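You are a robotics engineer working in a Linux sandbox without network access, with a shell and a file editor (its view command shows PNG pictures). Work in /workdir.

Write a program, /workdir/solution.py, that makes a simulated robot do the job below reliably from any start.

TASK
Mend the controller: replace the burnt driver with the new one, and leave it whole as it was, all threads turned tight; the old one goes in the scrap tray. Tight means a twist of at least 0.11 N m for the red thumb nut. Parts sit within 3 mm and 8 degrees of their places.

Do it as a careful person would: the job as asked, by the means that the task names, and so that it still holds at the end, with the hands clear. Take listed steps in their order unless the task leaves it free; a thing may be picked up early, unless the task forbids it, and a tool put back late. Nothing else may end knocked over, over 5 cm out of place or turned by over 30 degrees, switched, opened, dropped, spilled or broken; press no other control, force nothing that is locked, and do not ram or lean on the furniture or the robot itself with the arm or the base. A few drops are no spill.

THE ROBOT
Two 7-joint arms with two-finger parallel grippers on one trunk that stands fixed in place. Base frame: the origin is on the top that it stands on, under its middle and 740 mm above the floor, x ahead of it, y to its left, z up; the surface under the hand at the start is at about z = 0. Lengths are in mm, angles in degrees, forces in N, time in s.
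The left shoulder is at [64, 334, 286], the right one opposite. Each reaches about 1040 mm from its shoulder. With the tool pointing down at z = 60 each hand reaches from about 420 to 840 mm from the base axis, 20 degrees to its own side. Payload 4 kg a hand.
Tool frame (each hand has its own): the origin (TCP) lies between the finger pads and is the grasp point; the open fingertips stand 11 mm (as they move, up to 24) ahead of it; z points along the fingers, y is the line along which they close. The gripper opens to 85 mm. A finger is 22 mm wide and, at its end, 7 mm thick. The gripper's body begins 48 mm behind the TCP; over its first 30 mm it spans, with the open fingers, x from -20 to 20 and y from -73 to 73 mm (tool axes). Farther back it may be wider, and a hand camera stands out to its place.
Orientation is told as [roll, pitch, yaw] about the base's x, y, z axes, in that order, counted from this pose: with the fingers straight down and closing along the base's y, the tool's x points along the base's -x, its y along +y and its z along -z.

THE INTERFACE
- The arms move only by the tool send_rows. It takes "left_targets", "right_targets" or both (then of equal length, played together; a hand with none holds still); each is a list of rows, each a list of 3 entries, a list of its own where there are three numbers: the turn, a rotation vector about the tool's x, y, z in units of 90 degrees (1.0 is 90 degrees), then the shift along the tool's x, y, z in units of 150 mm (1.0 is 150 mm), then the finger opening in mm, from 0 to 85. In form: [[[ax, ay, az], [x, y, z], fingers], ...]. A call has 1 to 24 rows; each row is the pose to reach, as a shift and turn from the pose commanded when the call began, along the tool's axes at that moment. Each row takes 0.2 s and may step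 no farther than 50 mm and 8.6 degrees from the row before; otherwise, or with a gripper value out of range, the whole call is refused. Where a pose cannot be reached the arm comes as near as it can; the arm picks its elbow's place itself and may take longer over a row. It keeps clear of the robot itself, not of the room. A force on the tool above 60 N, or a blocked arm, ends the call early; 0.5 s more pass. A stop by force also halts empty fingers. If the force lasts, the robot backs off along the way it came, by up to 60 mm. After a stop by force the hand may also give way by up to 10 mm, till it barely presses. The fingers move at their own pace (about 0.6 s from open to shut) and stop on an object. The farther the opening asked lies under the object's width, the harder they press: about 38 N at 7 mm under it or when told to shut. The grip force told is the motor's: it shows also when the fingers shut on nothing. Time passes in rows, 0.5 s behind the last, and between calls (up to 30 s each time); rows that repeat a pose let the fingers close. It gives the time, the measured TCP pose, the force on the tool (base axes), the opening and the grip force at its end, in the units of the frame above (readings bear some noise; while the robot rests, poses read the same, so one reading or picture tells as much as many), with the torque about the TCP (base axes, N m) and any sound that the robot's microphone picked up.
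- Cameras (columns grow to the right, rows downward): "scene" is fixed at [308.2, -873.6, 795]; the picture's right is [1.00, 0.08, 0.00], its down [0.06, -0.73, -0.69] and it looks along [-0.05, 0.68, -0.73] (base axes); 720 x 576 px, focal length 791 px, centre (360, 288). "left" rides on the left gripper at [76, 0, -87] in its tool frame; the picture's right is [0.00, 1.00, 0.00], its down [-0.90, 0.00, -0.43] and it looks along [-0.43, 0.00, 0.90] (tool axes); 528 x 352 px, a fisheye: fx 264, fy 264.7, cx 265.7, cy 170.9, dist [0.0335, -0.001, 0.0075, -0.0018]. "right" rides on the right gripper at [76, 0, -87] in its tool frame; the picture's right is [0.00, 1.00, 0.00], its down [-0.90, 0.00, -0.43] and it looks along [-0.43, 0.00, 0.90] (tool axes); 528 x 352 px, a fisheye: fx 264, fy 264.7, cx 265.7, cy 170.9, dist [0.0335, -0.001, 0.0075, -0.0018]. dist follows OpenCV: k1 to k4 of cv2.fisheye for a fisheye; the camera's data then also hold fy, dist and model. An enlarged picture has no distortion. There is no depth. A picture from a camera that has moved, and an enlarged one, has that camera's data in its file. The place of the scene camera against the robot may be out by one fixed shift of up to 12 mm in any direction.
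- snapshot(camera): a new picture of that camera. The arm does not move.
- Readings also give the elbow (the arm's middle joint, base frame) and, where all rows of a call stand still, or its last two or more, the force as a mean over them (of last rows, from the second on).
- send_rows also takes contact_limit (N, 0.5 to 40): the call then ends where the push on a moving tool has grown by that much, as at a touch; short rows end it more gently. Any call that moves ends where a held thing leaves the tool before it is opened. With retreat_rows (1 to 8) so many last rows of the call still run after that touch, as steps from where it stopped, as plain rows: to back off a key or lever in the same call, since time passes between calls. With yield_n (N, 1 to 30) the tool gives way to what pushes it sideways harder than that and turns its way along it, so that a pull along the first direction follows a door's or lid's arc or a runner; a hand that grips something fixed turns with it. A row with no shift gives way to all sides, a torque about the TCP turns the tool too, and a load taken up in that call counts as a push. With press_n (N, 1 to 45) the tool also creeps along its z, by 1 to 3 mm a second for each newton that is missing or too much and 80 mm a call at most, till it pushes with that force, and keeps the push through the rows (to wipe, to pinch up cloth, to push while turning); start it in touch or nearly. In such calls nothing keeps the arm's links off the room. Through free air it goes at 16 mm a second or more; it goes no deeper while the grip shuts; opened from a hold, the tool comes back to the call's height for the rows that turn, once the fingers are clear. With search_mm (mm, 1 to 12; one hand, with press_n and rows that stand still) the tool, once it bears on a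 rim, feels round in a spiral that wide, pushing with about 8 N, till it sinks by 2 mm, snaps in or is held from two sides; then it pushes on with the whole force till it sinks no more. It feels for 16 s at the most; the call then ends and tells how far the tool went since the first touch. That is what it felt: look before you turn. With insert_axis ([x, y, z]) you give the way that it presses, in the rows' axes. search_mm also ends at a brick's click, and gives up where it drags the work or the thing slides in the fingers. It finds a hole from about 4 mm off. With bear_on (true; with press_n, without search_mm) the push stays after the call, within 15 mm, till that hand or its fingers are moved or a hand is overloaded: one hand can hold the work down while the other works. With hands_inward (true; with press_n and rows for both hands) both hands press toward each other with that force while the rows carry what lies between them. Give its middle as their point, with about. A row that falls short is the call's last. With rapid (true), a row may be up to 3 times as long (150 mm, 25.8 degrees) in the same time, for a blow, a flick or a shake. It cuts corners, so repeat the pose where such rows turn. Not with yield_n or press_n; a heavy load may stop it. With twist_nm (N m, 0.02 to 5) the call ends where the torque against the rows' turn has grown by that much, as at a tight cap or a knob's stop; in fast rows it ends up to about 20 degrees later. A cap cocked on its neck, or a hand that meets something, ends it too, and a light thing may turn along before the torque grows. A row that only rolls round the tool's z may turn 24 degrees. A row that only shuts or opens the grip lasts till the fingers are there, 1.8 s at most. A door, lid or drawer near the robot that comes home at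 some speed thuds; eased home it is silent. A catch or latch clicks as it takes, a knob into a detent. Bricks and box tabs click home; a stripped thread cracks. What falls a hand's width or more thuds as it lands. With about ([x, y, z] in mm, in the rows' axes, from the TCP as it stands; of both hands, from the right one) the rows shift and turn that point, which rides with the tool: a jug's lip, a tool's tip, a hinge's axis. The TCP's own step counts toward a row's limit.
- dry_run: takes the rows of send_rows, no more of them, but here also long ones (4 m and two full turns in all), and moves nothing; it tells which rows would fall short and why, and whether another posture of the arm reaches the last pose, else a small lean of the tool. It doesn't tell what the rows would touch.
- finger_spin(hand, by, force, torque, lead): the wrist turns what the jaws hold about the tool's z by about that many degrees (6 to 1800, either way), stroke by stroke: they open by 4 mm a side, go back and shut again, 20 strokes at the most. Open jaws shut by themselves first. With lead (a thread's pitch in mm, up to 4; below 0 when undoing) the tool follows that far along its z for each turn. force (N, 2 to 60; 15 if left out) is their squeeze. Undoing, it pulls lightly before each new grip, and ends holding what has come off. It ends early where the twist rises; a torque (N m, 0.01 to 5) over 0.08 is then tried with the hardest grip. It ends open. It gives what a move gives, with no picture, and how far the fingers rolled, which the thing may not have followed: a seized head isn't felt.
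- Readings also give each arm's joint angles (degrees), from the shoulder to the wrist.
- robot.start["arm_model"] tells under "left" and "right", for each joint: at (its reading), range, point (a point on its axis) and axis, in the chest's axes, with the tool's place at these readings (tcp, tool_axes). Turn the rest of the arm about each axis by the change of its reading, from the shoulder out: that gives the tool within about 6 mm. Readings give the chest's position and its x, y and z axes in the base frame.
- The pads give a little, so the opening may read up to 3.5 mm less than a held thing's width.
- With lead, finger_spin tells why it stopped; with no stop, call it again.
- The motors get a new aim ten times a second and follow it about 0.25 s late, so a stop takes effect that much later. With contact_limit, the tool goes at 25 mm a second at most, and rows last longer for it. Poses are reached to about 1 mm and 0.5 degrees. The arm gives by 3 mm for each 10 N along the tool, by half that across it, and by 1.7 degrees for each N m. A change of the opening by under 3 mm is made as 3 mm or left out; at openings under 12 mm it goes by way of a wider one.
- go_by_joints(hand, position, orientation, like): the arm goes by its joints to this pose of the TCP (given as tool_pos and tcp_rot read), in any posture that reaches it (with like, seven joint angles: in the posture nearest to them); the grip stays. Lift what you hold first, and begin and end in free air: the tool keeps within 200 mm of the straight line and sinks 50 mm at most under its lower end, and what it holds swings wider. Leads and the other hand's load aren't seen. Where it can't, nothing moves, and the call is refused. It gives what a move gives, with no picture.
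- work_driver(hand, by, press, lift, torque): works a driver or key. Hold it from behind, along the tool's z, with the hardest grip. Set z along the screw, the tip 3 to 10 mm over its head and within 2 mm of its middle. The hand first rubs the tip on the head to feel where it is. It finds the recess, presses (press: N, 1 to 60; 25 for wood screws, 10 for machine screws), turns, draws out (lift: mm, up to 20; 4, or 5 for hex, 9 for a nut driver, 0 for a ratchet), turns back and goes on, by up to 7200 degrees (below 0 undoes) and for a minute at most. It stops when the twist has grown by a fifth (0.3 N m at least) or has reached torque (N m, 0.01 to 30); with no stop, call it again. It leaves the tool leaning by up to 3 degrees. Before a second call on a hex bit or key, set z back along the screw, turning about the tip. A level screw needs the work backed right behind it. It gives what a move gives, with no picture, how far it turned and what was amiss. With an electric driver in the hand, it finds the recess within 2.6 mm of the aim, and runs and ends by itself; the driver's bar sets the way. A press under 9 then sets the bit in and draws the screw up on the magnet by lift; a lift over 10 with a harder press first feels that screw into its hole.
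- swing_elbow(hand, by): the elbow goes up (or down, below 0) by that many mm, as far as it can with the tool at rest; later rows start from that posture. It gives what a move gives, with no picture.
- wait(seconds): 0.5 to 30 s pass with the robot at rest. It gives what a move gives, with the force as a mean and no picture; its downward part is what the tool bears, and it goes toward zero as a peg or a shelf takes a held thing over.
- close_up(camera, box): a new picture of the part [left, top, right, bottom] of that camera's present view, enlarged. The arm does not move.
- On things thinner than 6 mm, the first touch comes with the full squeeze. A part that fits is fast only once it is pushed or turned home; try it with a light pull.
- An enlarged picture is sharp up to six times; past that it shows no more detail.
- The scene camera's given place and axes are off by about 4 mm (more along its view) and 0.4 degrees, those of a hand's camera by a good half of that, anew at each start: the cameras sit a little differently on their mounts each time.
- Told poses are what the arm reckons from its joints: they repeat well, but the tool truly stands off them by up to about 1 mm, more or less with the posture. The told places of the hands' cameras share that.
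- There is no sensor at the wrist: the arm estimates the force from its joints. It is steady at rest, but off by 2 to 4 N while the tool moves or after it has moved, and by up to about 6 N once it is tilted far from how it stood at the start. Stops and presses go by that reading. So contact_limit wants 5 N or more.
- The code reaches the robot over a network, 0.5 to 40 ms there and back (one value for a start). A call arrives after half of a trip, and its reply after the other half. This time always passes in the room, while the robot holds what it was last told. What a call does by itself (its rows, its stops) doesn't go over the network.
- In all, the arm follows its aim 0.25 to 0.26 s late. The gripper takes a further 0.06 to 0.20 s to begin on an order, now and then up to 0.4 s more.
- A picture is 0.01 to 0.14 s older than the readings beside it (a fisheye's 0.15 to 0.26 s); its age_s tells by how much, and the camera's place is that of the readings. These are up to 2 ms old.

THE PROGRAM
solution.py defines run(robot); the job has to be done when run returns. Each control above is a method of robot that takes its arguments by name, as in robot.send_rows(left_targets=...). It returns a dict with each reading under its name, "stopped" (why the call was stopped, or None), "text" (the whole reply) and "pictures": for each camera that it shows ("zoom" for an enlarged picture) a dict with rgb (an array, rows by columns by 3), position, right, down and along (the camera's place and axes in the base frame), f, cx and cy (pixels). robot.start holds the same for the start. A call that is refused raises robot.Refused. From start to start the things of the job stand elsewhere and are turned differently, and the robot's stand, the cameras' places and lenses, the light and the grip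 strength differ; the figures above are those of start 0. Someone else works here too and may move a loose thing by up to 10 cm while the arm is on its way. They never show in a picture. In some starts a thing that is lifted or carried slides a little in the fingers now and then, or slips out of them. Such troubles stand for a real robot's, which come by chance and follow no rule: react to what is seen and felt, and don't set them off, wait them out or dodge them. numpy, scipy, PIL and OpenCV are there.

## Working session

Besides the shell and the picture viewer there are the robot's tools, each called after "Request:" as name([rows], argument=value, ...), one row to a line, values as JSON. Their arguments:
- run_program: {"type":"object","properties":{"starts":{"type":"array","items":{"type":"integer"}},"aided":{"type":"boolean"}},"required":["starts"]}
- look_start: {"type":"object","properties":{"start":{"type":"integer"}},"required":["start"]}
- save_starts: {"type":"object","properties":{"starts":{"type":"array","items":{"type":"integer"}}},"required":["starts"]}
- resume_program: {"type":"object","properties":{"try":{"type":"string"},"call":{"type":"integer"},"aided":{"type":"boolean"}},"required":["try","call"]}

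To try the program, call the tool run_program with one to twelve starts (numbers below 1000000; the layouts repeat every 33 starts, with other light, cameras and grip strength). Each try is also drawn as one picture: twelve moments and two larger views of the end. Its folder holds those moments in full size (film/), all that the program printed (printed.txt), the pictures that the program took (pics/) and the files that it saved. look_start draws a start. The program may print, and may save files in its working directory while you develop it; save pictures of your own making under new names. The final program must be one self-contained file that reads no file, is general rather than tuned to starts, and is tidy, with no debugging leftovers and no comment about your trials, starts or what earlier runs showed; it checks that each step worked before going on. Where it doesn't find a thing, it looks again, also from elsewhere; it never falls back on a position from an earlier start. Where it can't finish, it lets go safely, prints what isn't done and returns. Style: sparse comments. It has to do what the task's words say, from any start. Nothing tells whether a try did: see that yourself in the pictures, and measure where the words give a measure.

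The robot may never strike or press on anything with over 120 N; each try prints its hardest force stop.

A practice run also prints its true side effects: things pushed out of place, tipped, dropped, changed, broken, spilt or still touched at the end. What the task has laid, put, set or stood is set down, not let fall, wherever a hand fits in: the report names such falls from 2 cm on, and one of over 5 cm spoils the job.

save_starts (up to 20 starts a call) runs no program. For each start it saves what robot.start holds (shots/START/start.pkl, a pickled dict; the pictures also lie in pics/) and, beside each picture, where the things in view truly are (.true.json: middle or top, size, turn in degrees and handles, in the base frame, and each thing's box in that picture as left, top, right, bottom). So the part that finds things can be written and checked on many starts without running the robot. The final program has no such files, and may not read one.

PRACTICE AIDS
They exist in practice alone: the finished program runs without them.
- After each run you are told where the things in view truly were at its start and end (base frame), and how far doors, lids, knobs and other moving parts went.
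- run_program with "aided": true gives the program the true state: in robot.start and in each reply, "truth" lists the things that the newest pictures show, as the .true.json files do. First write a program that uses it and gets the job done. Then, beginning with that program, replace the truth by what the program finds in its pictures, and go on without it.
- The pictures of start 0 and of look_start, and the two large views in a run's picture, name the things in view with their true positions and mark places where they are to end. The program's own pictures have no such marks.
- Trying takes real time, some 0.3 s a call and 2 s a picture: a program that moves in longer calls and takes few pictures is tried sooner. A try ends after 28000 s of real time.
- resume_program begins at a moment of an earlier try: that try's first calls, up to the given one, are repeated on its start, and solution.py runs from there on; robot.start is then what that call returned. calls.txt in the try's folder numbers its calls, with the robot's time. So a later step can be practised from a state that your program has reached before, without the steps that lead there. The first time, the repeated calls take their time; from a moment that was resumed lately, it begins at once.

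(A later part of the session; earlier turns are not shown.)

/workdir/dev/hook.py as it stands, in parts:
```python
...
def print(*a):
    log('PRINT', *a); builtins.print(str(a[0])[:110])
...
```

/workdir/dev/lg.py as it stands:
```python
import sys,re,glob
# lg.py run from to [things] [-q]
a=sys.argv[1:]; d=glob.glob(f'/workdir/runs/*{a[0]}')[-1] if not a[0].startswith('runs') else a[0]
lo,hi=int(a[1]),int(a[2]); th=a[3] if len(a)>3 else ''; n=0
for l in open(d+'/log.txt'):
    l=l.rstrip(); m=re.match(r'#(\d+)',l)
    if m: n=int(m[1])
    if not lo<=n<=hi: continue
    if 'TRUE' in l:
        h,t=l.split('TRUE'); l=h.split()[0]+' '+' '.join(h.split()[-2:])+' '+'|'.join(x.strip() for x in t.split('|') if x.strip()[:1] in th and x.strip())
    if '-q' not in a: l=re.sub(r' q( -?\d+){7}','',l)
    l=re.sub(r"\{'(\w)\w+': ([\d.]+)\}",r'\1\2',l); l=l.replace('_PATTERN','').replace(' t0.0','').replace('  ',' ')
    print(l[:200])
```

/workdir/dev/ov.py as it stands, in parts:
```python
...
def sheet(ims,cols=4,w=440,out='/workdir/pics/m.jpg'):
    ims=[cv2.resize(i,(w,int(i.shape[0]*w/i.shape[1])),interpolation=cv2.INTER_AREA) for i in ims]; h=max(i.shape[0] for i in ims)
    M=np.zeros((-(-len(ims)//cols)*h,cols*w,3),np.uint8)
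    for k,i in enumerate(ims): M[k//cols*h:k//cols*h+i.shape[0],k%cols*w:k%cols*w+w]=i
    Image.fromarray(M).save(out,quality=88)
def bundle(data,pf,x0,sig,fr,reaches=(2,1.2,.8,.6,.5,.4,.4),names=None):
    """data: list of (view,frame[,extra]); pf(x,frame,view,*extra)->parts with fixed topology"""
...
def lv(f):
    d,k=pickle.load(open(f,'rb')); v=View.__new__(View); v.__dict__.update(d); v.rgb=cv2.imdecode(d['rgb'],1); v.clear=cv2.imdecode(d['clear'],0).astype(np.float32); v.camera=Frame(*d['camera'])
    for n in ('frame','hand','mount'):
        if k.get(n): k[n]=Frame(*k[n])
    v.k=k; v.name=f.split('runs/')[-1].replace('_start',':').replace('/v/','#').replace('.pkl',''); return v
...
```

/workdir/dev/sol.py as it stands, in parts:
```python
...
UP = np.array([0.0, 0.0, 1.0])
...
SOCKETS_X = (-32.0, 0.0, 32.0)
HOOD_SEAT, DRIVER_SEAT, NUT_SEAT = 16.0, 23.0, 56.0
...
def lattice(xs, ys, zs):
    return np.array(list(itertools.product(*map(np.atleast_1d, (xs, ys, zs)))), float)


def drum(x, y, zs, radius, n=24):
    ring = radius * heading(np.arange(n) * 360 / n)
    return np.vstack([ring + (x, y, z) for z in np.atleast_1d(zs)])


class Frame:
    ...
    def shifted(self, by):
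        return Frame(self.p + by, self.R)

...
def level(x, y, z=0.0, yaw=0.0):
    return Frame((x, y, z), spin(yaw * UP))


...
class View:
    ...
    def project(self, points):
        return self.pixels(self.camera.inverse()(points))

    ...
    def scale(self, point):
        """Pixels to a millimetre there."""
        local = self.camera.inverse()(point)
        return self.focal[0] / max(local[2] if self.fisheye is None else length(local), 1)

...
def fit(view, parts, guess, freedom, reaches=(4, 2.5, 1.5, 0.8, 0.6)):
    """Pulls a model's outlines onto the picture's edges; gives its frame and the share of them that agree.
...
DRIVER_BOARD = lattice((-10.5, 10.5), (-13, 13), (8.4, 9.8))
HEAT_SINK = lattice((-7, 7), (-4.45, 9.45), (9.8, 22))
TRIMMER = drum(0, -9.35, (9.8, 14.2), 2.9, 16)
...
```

View /workdir/pics/m.jpg

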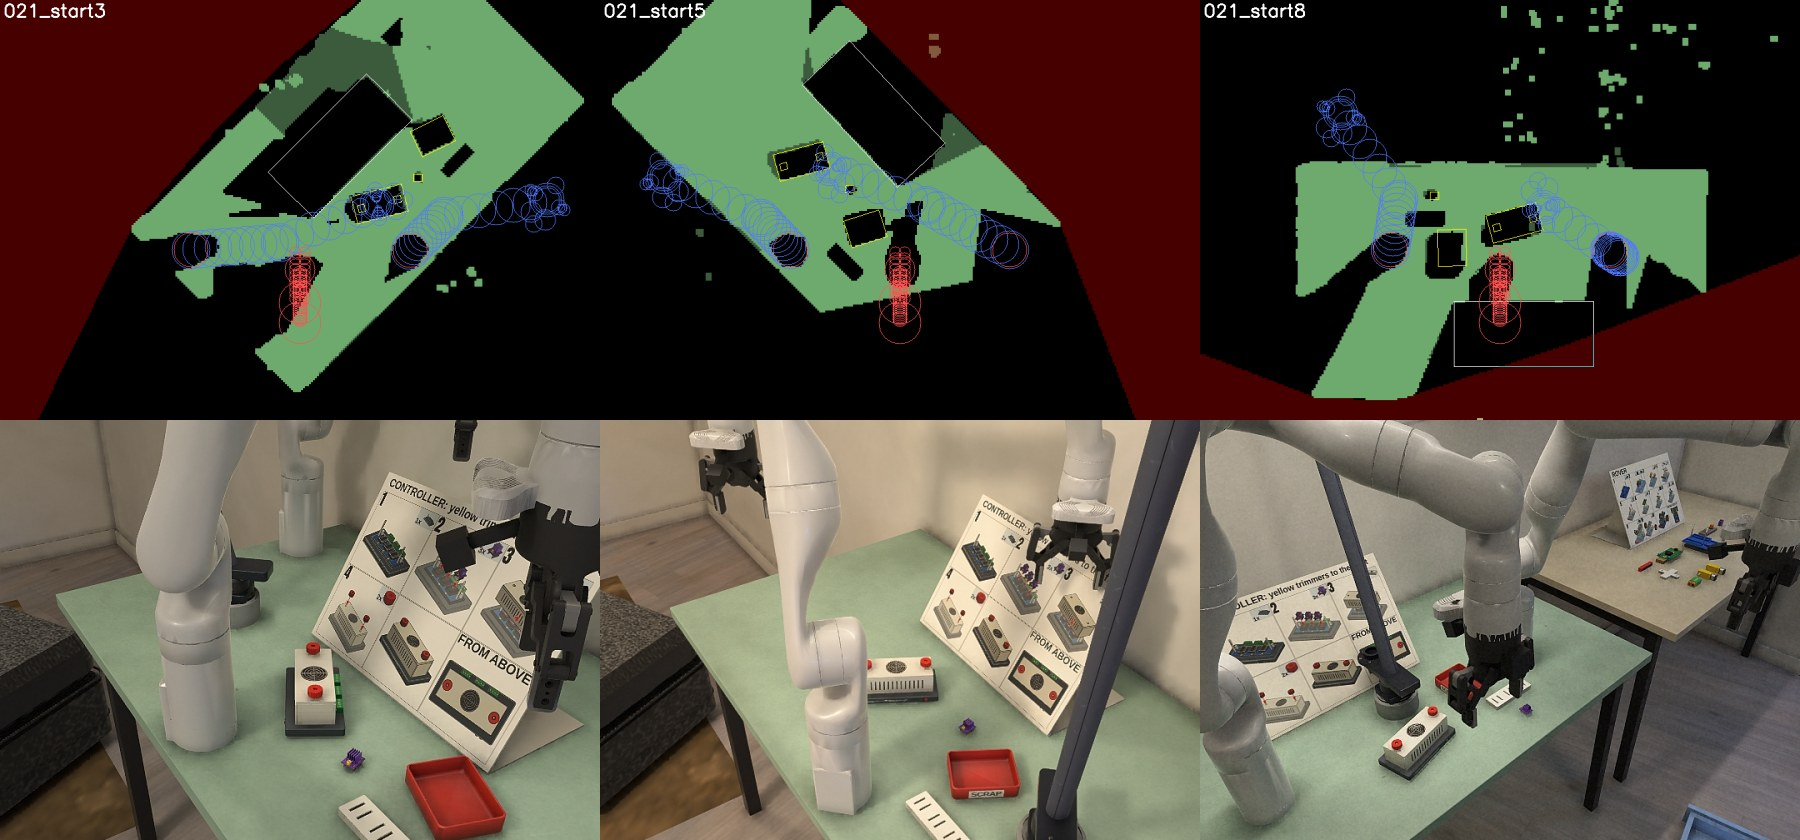

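```bash
cd /workdir && grep -n "=====" runs/021_start2/log.txt | head -12 | cut -c1-50 | tr '\n' ' '; awk '/===== put the hood back/,/===== tighten the second/' runs/021_start2/log.txt | grep -o "^#[0-9]*" | sed -n '1p;$p'; python3 dev/lg.py 021_start2 158 200 CH | grep -v "travel/\|go_down" | cut -c1-150
```

```text
1:===== find the parts 21:===== take off the first thumb nut 86:===== take off the second thumb nut 145:===== take off the hood 165:===== find the burnt driver 182:===== put the burnt driver in the scrap tray 207:===== fit the new driver 248:===== put the hood back 306:===== tighten the second thumb nut 421:===== tighten the first thumb nut 532:===== take the hands away #166
#204
#158 close_up left C 297 412 33 y-115 t0|H 403 577 20 y-100 t0
  HELD new driver True 0.6 2.6 20.8 -0.1 0.4 share 0.69 err 1.1 -0.4 -0.2 tt0
#159 t355.0 touch_socket/lower l1 p 297.4 408.3 71.5 r 0.0 0.5 -115.0 F -0.8 0.4 -0.5 Tz -0.09 o14.0 g35.0
#160 t356.3 touch_socket/lower l7 c5 p 298.1 409.2 70.0 r 0.0 0.5 -114.9 F -0.4 0.9 1.3 Tz -0.04 o14.0 g34.3 STOP stopped in row 4 (left hand): the fo
  lower short 0.4
#161 close_up left C 297 412 33 y-115 t0|H 403 577 20 y-100 t0
  HELD new driver True 0.7 2.4 21.2 -0.2 0.4 share 0.68 err 1.2 -0.3 -0.2 tt3
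  pins off 0.35 -0.36 5.80
#162 t359.6 fit_spare/rise l16 c27 p 298.3 409.5 61.6 r 0.0 0.5 -115.0 F -1.3 1.1 -1.6 Tz -0.12 o14.0 g34.8 STOP stopped in row 13 (left hand): the fo
#163 t360.6 let_go/fingers l1 p 298.3 409.4 61.5 r 0.0 0.5 -115.0 F -0.8 -0.1 -0.7 Tz -0.11 o28.1 g0.1
#164 t361.5 let_go/rise l2 p 297.8 409.0 98.9 r 0.1 0.5 -114.9 F -0.5 0.2 -0.1 Tz -0.1 o28.1 g0.0
#165 close_up left C 297 412 33 y-115 t0|H 403 577 20 y-100 t0
  match OPEN 294.7 408.7 0.0 y-116.6 0.61
  MEASURE controller True 296.0 411.7 0.0 y-114.9 share 0.77
===== put the hood back
  grip hood left 0.0 0.0 22.0 180.0 0.0 True
#167 close_up left C 297 412 33 y-115 t0|H 403 577 20 y-100 t0
  match HOOD 399.0 574.5 0.0 y80.0 0.87
  MEASURE hood True 403.1 576.9 0.0 y79.5 share 0.57
#170 t368.8 grasp/fingers l1 p 403.3 576.1 41.2 r 0.2 -0.2 -100.5 F -1.3 0.3 -0.8 Tz -0.07 o56.0 g33.7
#171 close_up left C 297 412 33 y-115 t0|H 403 577 21 y-100 t0
  HELD hood True 0.3 0.3 22.0 -180.1 0.0 share 0.60 err 0.3 0.4 -1.0 tt0
#175 close_up left C 297 412 33 y-115 t0|H 416 416 109 y75 t0
  match OPEN 296.0 413.2 0.0 y-112.9 0.81
  MEASURE controller True 295.4 412.9 0.0 y-115.5 share 0.64
#177 close_up left C 297 412 33 y-115 t0|H 296 413 98 y65 t0
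  HELD hood True -0.2 0.1 20.2 -180.4 -0.5 share 0.85 err -1.0 0.5 -0.1 tt0
#178 t379.8 attempt/put_on_hood l1 p 295.9 413.5 110.6 r 0.0 -0.4 63.8 F -0.9 -0.2 -1.7 Tz 0.01 o56.0 g34.3
#179 t381.9 put_on_hood/rise l8 c7 p 295.3 413.9 72.6 r 0.0 -0.4 63.7 F 0.0 0.0 -2.0 Tz -0.03 o56.0 g33.8
#180 t382.6 put_on_hood/lower l1 p 295.2 413.9 72.7 r 0.0 -0.4 63.8 F -0.1 0.0 -2.1 Tz -0.04 o56.0 g34.2
#181 t384.4 put_on_hood/lower l14 c8 p 296.0 412.7 68.2 r -0.1 -0.2 64.3 F 1.9 -3.0 -1.8 Tz 0.16 o56.0 g34.6 STOP stopped in row 6 (left hand): the fo
  lower short 12.0
#182 t385.3 put_on_hood/rise l2 p 295.9 413.8 128.3 r 0.0 -0.5 64.0 F -1.2 0.8 -1.9 Tz -0.19 o56.0 g33.8
#183 snapshot scene C 297 412 33 y-115 t0|H 297 414 108 y64 t0
#185 t389.9 set_down/lower l1 p 402.0 576.4 52.9 r -0.1 -0.7 79.7 F -0.4 0.9 -1.5 Tz 0.01 o56.0 g34.4
#186 t392.8 set_down/lower l11 c6.0 p 402.9 576.6 40.8 r 0.1 -0.5 79.7 F -0.8 0.5 -1.9 Tz -0.09 o56.0 g33.8 STOP stopped in row 11 (left hand): the fo
  lower short 0.6
#187 t393.9 let_go/fingers l1 p 402.7 576.5 40.8 r 0.1 -0.5 79.6 F -0.3 0.5 -2.0 Tz -0.15 o78.4 g0.2
#188 t394.9 let_go/rise l2 p 402.2 575.8 76.6 r 0.0 -0.5 79.6 F -2.0 0.0 -1.0 Tz -0.11 o78.4 g0.0
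PRINT put the hood back: the hood does not go on
  grip hood left 0.0 0.0 22.0 180.0 0.0 True
#189 t395.6 hover/travel l1 p 402.1 575.8 77.8 r 0.1 -0.5 79.7 F -1.9 -0.1 -1.4 Tz -0.15 o78.4 g0.0
#190 close_up left C 297 412 33 y-115 t0|H 403 577 20 y80 t0
  match HOOD 402.0 574.5 0.0 y-102.0 0.90
  MEASURE hood True 402.7 576.5 0.0 y-99.6 share 0.63
#193 t400.1 grasp/fingers l1 p 402.0 576.8 41.9 r 0.1 -0.2 80.4 F -0.8 0.3 1.4 Tz -0.11 o56.0 g34.1
#194 close_up left C 297 412 33 y-115 t0|H 402 577 20 y80 t0
  HELD hood True -0.1 -0.1 22.0 -179.9 -0.1 share 0.70 err -0.6 -0.8 0.0 tt0
#196 close_up left C 297 412 33 y-115 t0|H 413 385 108 y59 t0
  match OPEN 295.4 412.9 0.0 y-114.5 0.75
  MEASURE controller True 296.1 412.0 0.0 y-115.9 share 0.59
#198 close_up left C 297 412 33 y-115 t0|H 296 412 96 y64 t0
  HELD hood True -0.4 0.0 21.4 -179.7 -0.6 share 0.86 err -0.5 0.1 0.5 tt0
#199 t405.2 attempt/put_on_hood l1 p 295.9 412.5 113.0 r -0.2 -0.7 64.2 F -0.9 -0.5 -1.0 Tz -0.1 o56.0 g33.9
#200 t407.3 put_on_hood/rise l8 c7 p 296.3 412.3 74.4 r -0.3 -0.7 64.2 F -1.2 0.1 -0.8 Tz -0.09 o56.0 g34.3
```

```bash
cd /workdir && python3 dev/ov.py 3 600 021:2:0167 021:2:0175 021:2:0161 021:8:0101 021:7:00[0-9][0-9]_hood 021:2:0177; ls runs/021_start7/v | tr '\n' ' ' | sed 's/.pkl//g'
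```

```text
0003_wide 0004_wide 0005_scene 0006_scene 0010_cal 0012_wide 0014_wide 0016_wide 0019_thumb 0027_thumb 0034_thumb 0041_thumb 0048_thumb 0052_scene 0060_thumb 0068_thumb 0075_thumb 0082_thumb 0089_thumb 0093_scene 0102_hood 0106_heldhood 0108_scene 0109_scene 0117_wide 0118_controlleropen 0122_cal 0126_controlleropen 0133_wide 0134_scene 0142_new 0144_new 0148_heldnew 0150_controlleropen 0151_heldnew 0156_heldnew 0159_heldnew 0163_controlleropen 0168_hood 0174_hood 0176_wide 0177_scene 0180_hood 0184_heldhood 0186_controlleropen 0188_heldhood 0196_thumb 0200_heldthumb 0202_controller 0203_heldthumb 0208_controller 0209_heldthumb 0214_thumb 0225_thumb 0236_thumb 0247_thumb 0258_thumb 0263_thumb 0270_thumb 0274_heldthumb 0276_controller 0277_heldthumb 0282_thumb 0293_thumb 0304_thumb 0315_thumb 0326_thumb 0331_thumb 0336_thumb 
```

View /workdir/pics/m.jpg

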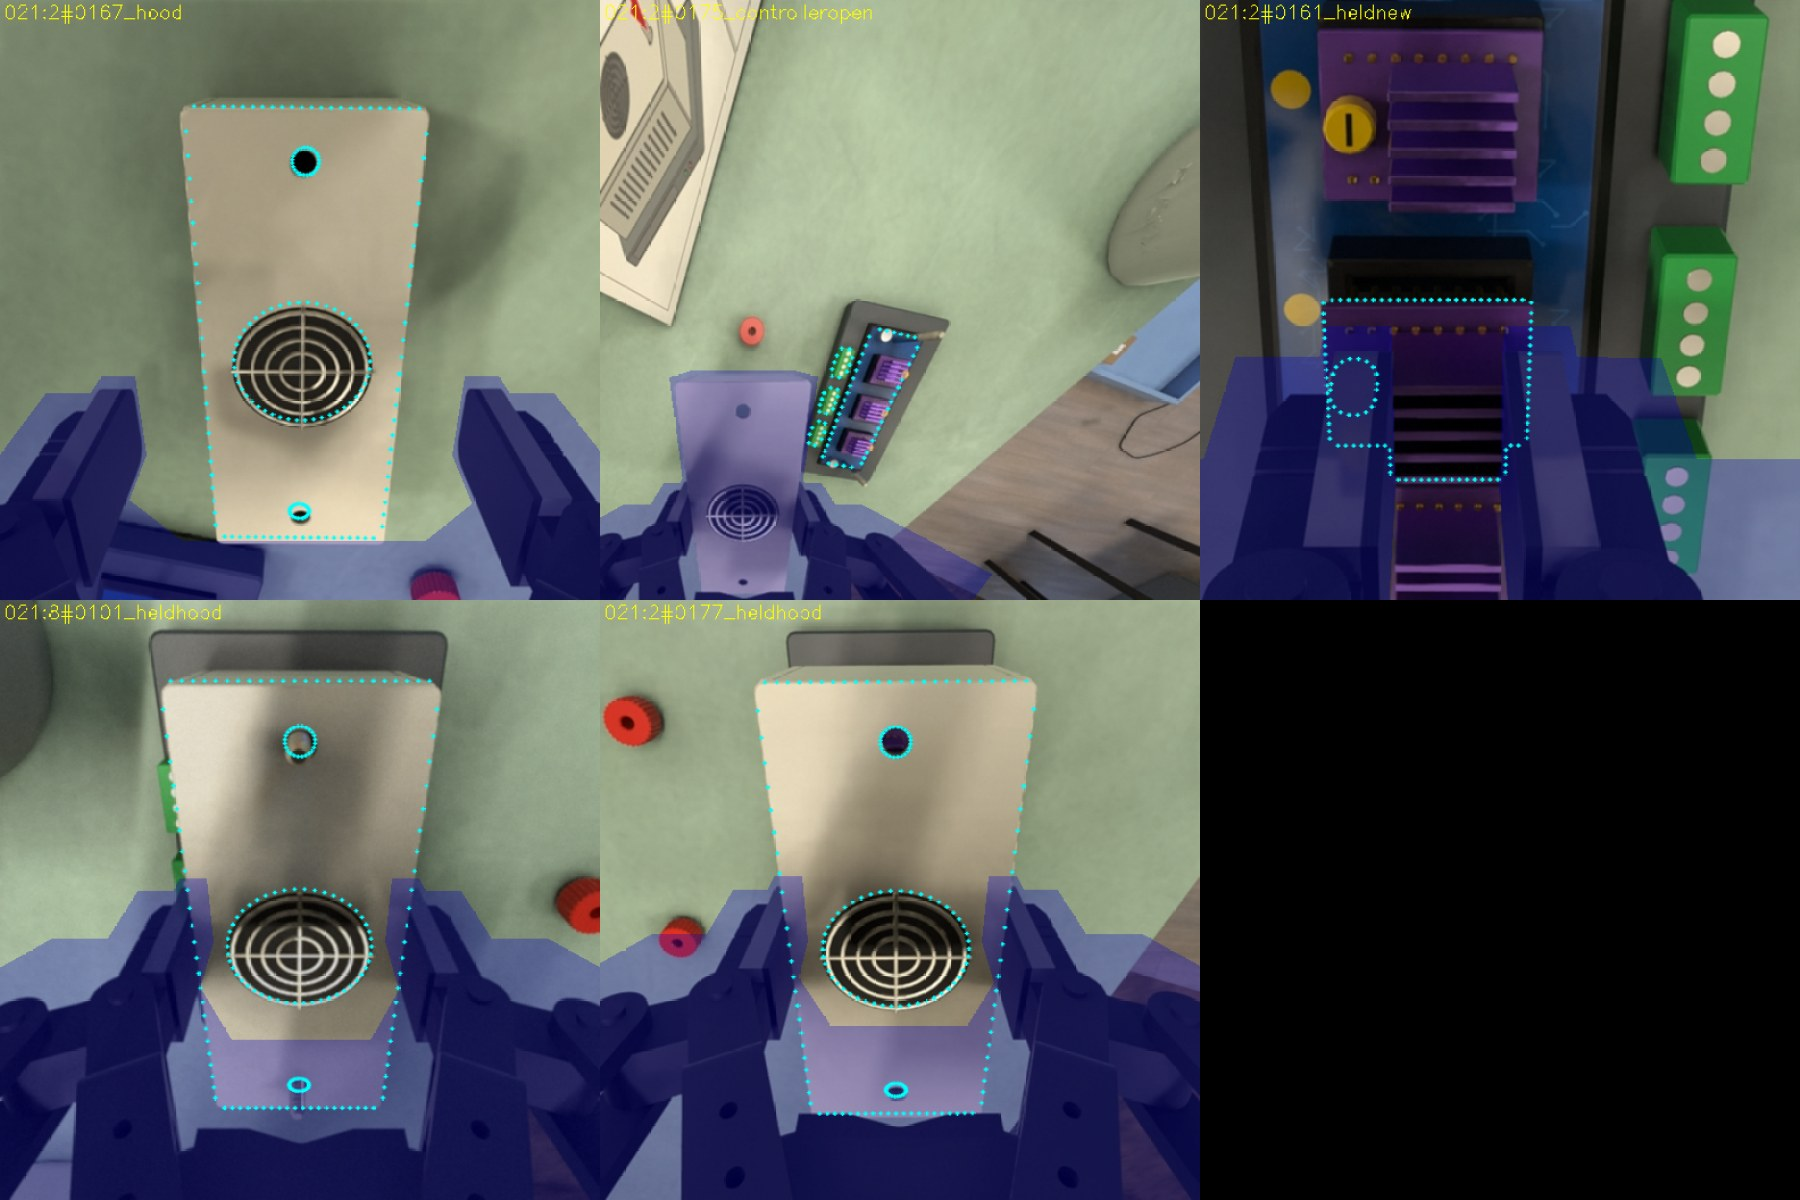

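```bash
cd /workdir/dev && cat > t9.py <<'E'
from ov import *
fs=sorted(glob.glob('/workdir/runs/021_*/v/*hood.pkl')+glob.glob('/workdir/runs/017_*/v/*hood.pkl')+glob.glob('/workdir/runs/021_*/v/*controller.pkl'))
V=[lv(f) for f in fs]; V=[v for v in V if v.k['ok'] or 'held' in v.k['kind']]
for v in V:
    if v.k['kind']=='controller': v.k['frame']=v.k['frame'].shifted(16*UP)
def pf(x,f,v):
    on=abs(v.k['frame'].p[2]-16)<3
    holes=[(drum(s*56,0,40,x[0]),None if on else 'shade') for s in (-1,1)]
    c=3
    return holes+[(drum(0,0,x[1],x[2],48),'shade'),(np.vstack([lattice((-x[3]+c,x[3]-c),(-28,28),x[4]),lattice((-x[3],x[3]),(-28+c,28-c),x[4])]),'any')]
x,F=bundle([(v,v.k['frame']) for v in V],pf,[3.25,40,19.4,68,40],[.3,1,1,.5,.01],[3,3,3,.7,.7,2],names='hole fanz fanr hx top')
for v,f in zip(V,F):
    t=[t for t in v.truth if t['name']=='fan hood'][0]; h=v.k['hand']; d=(f(20*UP)-t['centre'])@h.R
    print(v.name[4:],v.k['side'][0],'cam z %.0f'%(v.camera.p[2]-f.p[2]-40),'err',d.round(1),'tilt',np.degrees(f.R[:,2]@level(0,0,0,h.yaw).R)[:2].round(1), '%.2f'%fit(v,pf(x,f,v),f,[.01]*6,(.6,))[1])
E
python3 t9.py; grep -h CAL ../runs/021*/log.txt
```

```text
hole=2.79(0.01) fanz=39.11(0.05) fanr=18.93(0.02) hx=67.91(0.02) top=40.00(0.01) | med res 0.106 p80 0.464
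25#0098_hood r cam z 121 err [-2.8 -1.4  2.6] tilt [0.1 0.3] 0.90
27#0109_hood r cam z 128 err [-0.4  1.1  1.3] tilt [ 0.6 -0.1] 0.72
27#0181_hood r cam z 130 err [-0.1 -0.6 -0.5] tilt [-0.1 -0.1] 0.90
27#0188_heldhood r cam z 94 err [ 0.9 -0.5 -0.4] tilt [-0.3 -0. ] 0.70
0#0102_hood l cam z 124 err [-0.8 -0.2 -2.2] tilt [-0.5 -0.1] 0.71
0#0106_heldhood l cam z 85 err [-0.4 -0.2  0.7] tilt [ 0. -0.] 0.64
0#0185_hood r cam z 144 err [0.6 0.6 1. ] tilt [-0.2  0. ] 0.67
0#0189_heldhood r cam z 106 err [0.  0.3 2.6] tilt [-1.1 -0.7] 0.75
2#0103_hood l cam z 129 err [-0.4  0.4  1.2] tilt [ 0.3 -0.2] 0.81
2#0107_heldhood l cam z 94 err [-0.2  0.2  0.4] tilt [0.1 0. ] 0.83
2#0167_hood l cam z 127 err [-0.2  0.1  2.9] tilt [ 0.1 -0.2] 0.90
2#0171_heldhood l cam z 92 err [-0.2  0.1  1.9] tilt [-0.1  0.1] 0.87
2#0177_heldhood l cam z 92 err [-0.9  0.5  0.8] tilt [-0.  -0.2] 0.82
2#0190_hood l cam z 128 err [-0.9  0.5  1.7] tilt [0.1 0. ] 0.89
2#0194_heldhood l cam z 93 err [-0.8 -0.7  1.7] tilt [-0.   0.2] 0.85
2#0198_heldhood l cam z 93 err [-0.4  0.2  1.4] tilt [-0.1 -0.2] 0.81
2#0227_controller r cam z 145 err [ 1.1 -0.1  2.2] tilt [ 0. -0.] 0.82
2#0307_controller l cam z 148 err [ 0.6 -0.1  0.9] tilt [0.  0.1] 0.95
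27#0103_hood r cam z 130 err [-1.4  0.4  0.1] tilt [-0.9 -0.1] 0.69
27#0107_heldhood r cam z 94 err [ 0.   0.2 -0.3] tilt [-0.2 -0. ] 0.68
3#0102_hood l cam z 127 err [-0.5  0.3  1.2] tilt [0.1 0.1] 0.72
3#0106_heldhood l cam z 92 err [-0.4  0.5  0.6] tilt [-0.  -0.1] 0.77
4#0107_hood r cam z 129 err [0.3 0.4 1. ] tilt [-0.  -0.1] 0.68
4#0109_hood r cam z 128 err [-1.2 -1.2  1.3] tilt [-1.  -0.2] 0.76
4#0113_heldhood r cam z 92 err [-0.5  0.2  1. ] tilt [-0.4  0. ] 0.58
4#0174_hood r cam z 129 err [-0.1  0.3  0. ] tilt [-0.4 -0.2] 0.89
4#0178_heldhood r cam z 92 err [-0.   0.4  1.9] tilt [-0.2 -0.1] 0.86
4#0182_heldhood r cam z 91 err [0.4 0.7 1. ] tilt [-0.3  0.1] 0.64
4#0197_controller r cam z 148 err [-1.4  0.4  0.3] tilt [-0.   0.3] 0.82
4#0266_controller r cam z 148 err [-0.3 -0.1 -0.6] tilt [ 0.8 -0.6] 0.73
7#0102_hood l cam z 128 err [-3.2  0.9 -1.4] tilt [ 0.5 -0. ] 0.69
7#0106_heldhood l cam z 91 err [-2.8  0.7 -0.2] tilt [ 0.7 -0. ] 0.53
7#0168_hood l cam z 127 err [-21.1  44.4  -0.5] tilt [ 0. -0.] 0.74
7#0180_hood l cam z 129 err [-0.7  0.7 -1.8] tilt [-0.5  0.5] 0.77
7#0184_heldhood l cam z 90 err [0.6 0.7 1.1] tilt [-0.   0.1] 0.83
7#0188_heldhood l cam z 89 err [ 1.6  0.2 -0.1] tilt [-0.6  0.1] 0.77
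7#0202_controller l cam z 147 err [-0.1  1.  -2.3] tilt [-0.  -0.3] 0.85
7#0208_controller l cam z 145 err [-0.4 -0.7 -1.1] tilt [-0.  -0.1] 0.94
7#0276_controller l cam z 146 err [-0.7 -0.2 -0.8] tilt [ 0.1 -0. ] 0.71
8#0097_hood r cam z 123 err [-0.1  0.8  0.2] tilt [0.1 0. ] 0.85
8#0101_heldhood r cam z 88 err [ 0.3 -0.3  0.3] tilt [ 0.4 -0.1] 0.64
   CAL left True -73.0 -0.2 104.0 0.88
   CAL right True -73.9 -1.6 104.1 0.89
   CAL left True -77.2 -1.3 112.5 0.90
   CAL right True -77.4 0.8 109.7 0.86
   CAL left True -75.1 1.3 105.7 0.82
   CAL right True -77.0 -1.1 111.2 0.87
   CAL left True -78.1 1.2 110.4 0.85
   CAL left True -80.1 0.8 110.3 0.88
   CAL right True -77.0 -0.1 111.5 0.89
   CAL right True -74.3 0.4 107.5 0.82
   CAL left True -74.4 -1.0 108.7 0.91
   CAL right True -78.0 -2.8 111.0 0.82
   CAL right True -75.1 -0.5 106.0 0.82
```

```bash
cd /workdir/dev && cat > t10.py <<'E'
from ov import *
ims=[]
for n in ['2/v/0171_heldhood','7/v/0106_heldhood','4/v/0113_heldhood','27/v/0103_hood']:
    v=lv(f'/workdir/runs/021_start{n}.pkl'); f=v.k['frame']
    for c,r in (((0,0,40),24),((-56*np.sign(f.R[:,0]@v.k['hand'].R[:,0]),0,40),24)):
        u=v.project(f(c)); h=int(r*v.scale(f(c))); ims.append(cv2.resize(cv2.getRectSubPix(v.rgb,(2*h,2*h),tuple(u)),(400,400),interpolation=cv2.INTER_CUBIC))
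    print(v.rgb.shape,v.scale(f(40*UP)))
sheet(ims[::2]+ims[1::2],4,400)
E
python3 t10.py
```

```text
(528, 528, 3) 3.2606559216421456
(528, 528, 3) 3.278346617273616
(528, 528, 3) 3.2827075563837034
(528, 528, 3) 3.0726459298402533
```

View /workdir/pics/m.jpg

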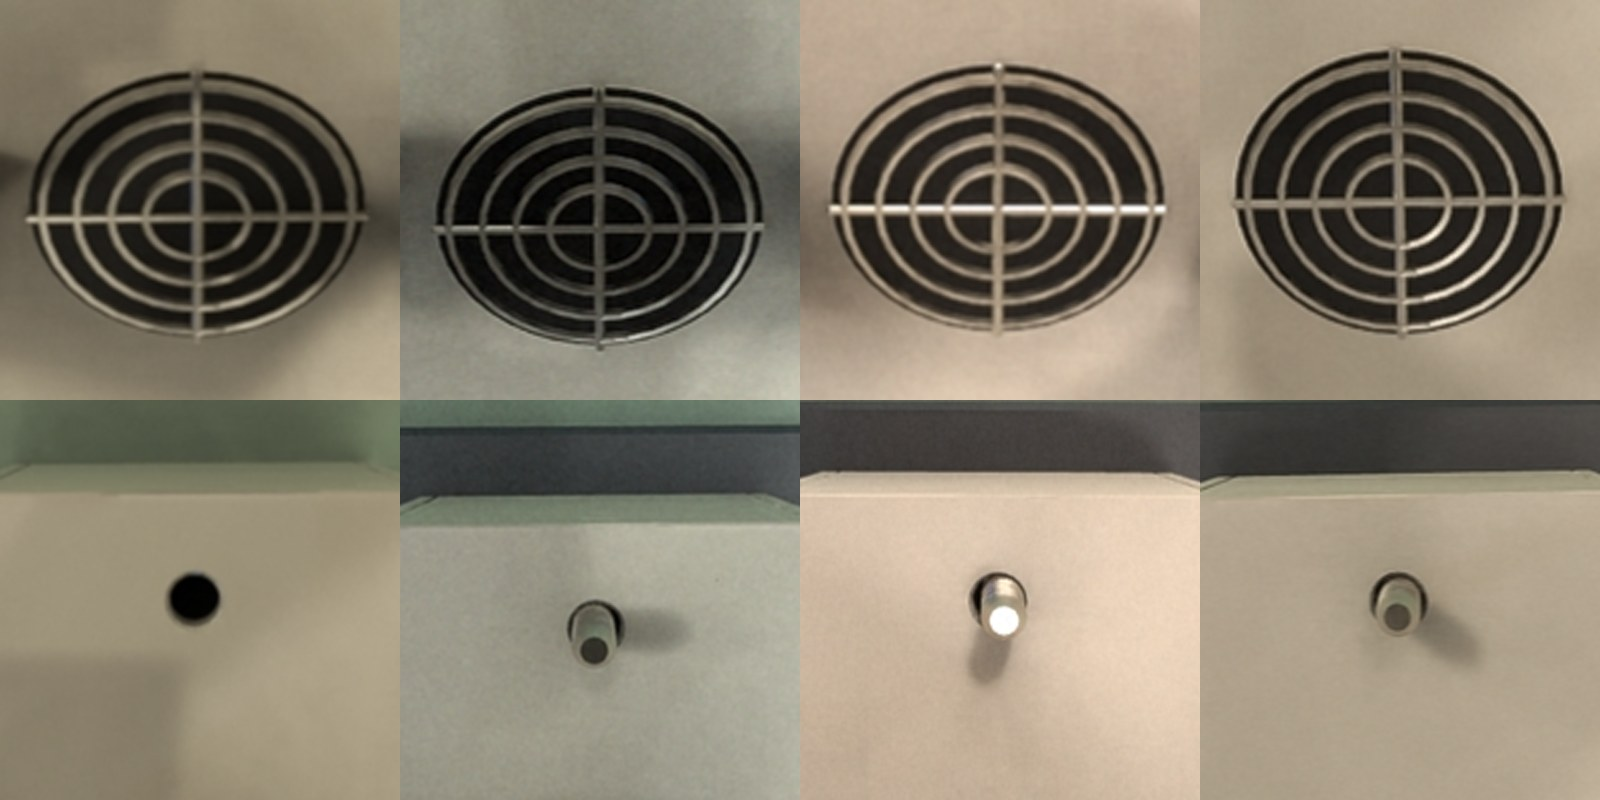

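```bash
cd /workdir/dev && cat > t9.py <<'E'
from ov import *
fs=sorted(glob.glob('/workdir/runs/021_*/v/*hood.pkl')+glob.glob('/workdir/runs/017_*/v/*hood.pkl')+glob.glob('/workdir/runs/021_*/v/*controller.pkl'))
V=[lv(f) for f in fs]; V=[v for v in V if (v.k['ok'] or 'held' in v.k['kind']) and '7#0168' not in v.name]
for v in V:
    if v.k['kind']=='controller': v.k['frame']=v.k['frame'].shifted(16*UP)
def oct(x,y,z,c=3): return np.vstack([lattice((c-x,x-c),(-y,y),z),lattice((-x,x),(c-y,y-c),z)])
def pf(x,f,v):
    on=abs(v.k['frame'].p[2]-16)<3
    holes=[(drum(s*56,0,40,x[0]),None if on else 'shade') for s in (-1,1)]
    return holes+[(drum(0,0,x[1],x[2],32),'shade'),(np.vstack([oct(x[3],x[6],40),oct(x[4],x[5],0)]),'any')]
x,F=bundle([(v,v.k['frame']) for v in V],pf,[3.1,40.6,17.9,68,68,28,28],[.3,1,1,.2,.5,.5,.05],[3,3,3,.7,.7,2],names='hole fanz fanr hx bx by hy')
E=[];S=[]
for v,f in zip(V,F):
    t=[t for t in v.truth if t['name']=='fan hood'][0]; h=v.k['hand']; E.append((f(20*UP)-t['centre'])@h.R); S.append(fit(v,pf(x,f,v),f,[.01]*6,(.6,))[1])
print(np.mean(E,0),np.std(E,0),np.abs(E).max(0),np.sort(S).round(2))
for fz in (.05,1.5):
  E=[];S=[]
  for v in V:
    t=[t for t in v.truth if t['name']=='fan hood'][0]; h=v.k['hand']
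    for d in ((2,0),(-2,0),(0,2)):
        g=level(*t['centre'][:2],t['centre'][2]-20,v.k['frame'].yaw)@level(*d,0,1); f,s=fit(v,pf(x,g,v),g,(5,5,fz,.3,.3,10)); E.append((f(20*UP)-t['centre'])@h.R); S.append(s)
  print(fz,np.mean(E,0),np.std(E,0),np.abs(E).max(0),np.percentile(S,(0,10,50)))
fs=sorted(glob.glob('/workdir/runs/021_*/v/*controlleropen.pkl')+glob.glob('/workdir/runs/017_start27/v/*controlleropen.pkl'))
V=[v for v in map(lv,fs) if v.k['ok']]
def pb(x,f,v):
    filled=v.k['filled']
    drivers=[(part+(a,0,DRIVER_SEAT),None) for a in filled for part in (HEAT_SINK,DRIVER_BOARD,TRIMMER)]
    sockets=[(lattice((a-12,a+12),(-14,14),(21,30)),None) for a in SOCKETS_X]+[(drum(a,0,(21,66),3,8),None) for a in (-56,56)]
    dots=[(drum(a,x[0],x[1],x[2],16),'yellow') for a in SOCKETS_X]
    term=[(lattice((a-x[3],a+x[3]),(x[4],x[5]),(x[6],x[7])),'green') for a in SOCKETS_X]
    return drivers+sockets+dots+term+[(lattice((-x[8],x[8]),(-x[9],x[9]),x[10]),'blue'),(np.vstack([oct(x[11],x[12],(0,x[13]),5)]),'shade')]
x,F=bundle([(v,v.k['frame']) for v in V],pb,[-18,21,2.4,11,31.5,40.5,16,26,61.5,21.5,21,78,42,12],[.5,2,.3,.5,1,1,3,2,1,1,2,.1,.1,4],[3,3,1.5,.4,.4,2],(3,2,2,1.2,.8,.6,.5,.4),names='doty dotz dotr tx ty0 ty1 tz0 tz1 bx by bz X Y Z')
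for fz in (.05,1.5):
  E=[];S=[]
  for v in V:
    t=[t for t in v.truth if t['name']=='plotter controller'][0]; h=v.k['hand']
    for d in ((2,0),(-2,0),(0,2)):
        g=v.k['frame']@level(*d,0,1); f,s=fit(v,pb(x,g,v),g,(5,5,fz,.3,.3,10)); E.append((f(33*UP)-t['centre'])@h.R); S.append(s)
  print(fz,np.mean(E,0),np.std(E,0),np.abs(E).max(0),np.percentile(S,(0,10,50)))
E
python3 t9.py
```

```text
hole=2.77(0.01) fanz=41.47(0.06) fanr=17.23(0.01) hx=68.67(0.04) bx=67.51(0.05) by=28.75(0.13) hy=27.99(0.02) | med res 0.055 p80 0.176
[-0.44  0.2   0.28] [0.94 0.59 1.48] [3.66 1.42 3.8 ] [0.37 0.77 0.82 0.83 0.85 0.87 0.87 0.89 0.9  0.91 0.92 0.92 0.94 0.94 0.94 0.94 0.94 0.95 0.95 0.95 0.95 0.95 0.96 0.96 0.96 0.96 0.97 0.97 0.97 0.98 0.98 0.98 0.98 0.98 0.99 0.99 0.99 1.   1.
 1.  ]
0.05 [-0.3   0.22  0.02] [0.75 0.65 0.07] [2.41 3.41 0.44] [0.52 0.65 0.9 ]
1.5 [-0.36  0.22  0.32] [0.78 0.66 1.38] [2.41 3.57 3.55] [0.61 0.82 0.95]
doty=-18.01(0.02) dotz=21.95(0.23) dotr=2.52(0.01) tx=10.96(0.02) ty0=31.11(0.03) ty1=40.93(0.03) tz0=16.43(0.24) tz1=27.32(0.23) bx=60.95(0.03) by=21.55(0.02) bz=21.99(0.23) X=78.04(0.06) Y=42.08(0.03) Z=15.53(0.24) | med res 0.105 p80 0.280
0.05 [-0.1   0.36 -0.  ] [0.73 0.72 0.01] [1.69 2.24 0.03] [0.75 0.81 0.9 ]
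1.5 [-0.05  0.27  0.05] [0.68 0.61 0.95] [1.6  1.3  1.75] [0.75 0.85 0.91]
```

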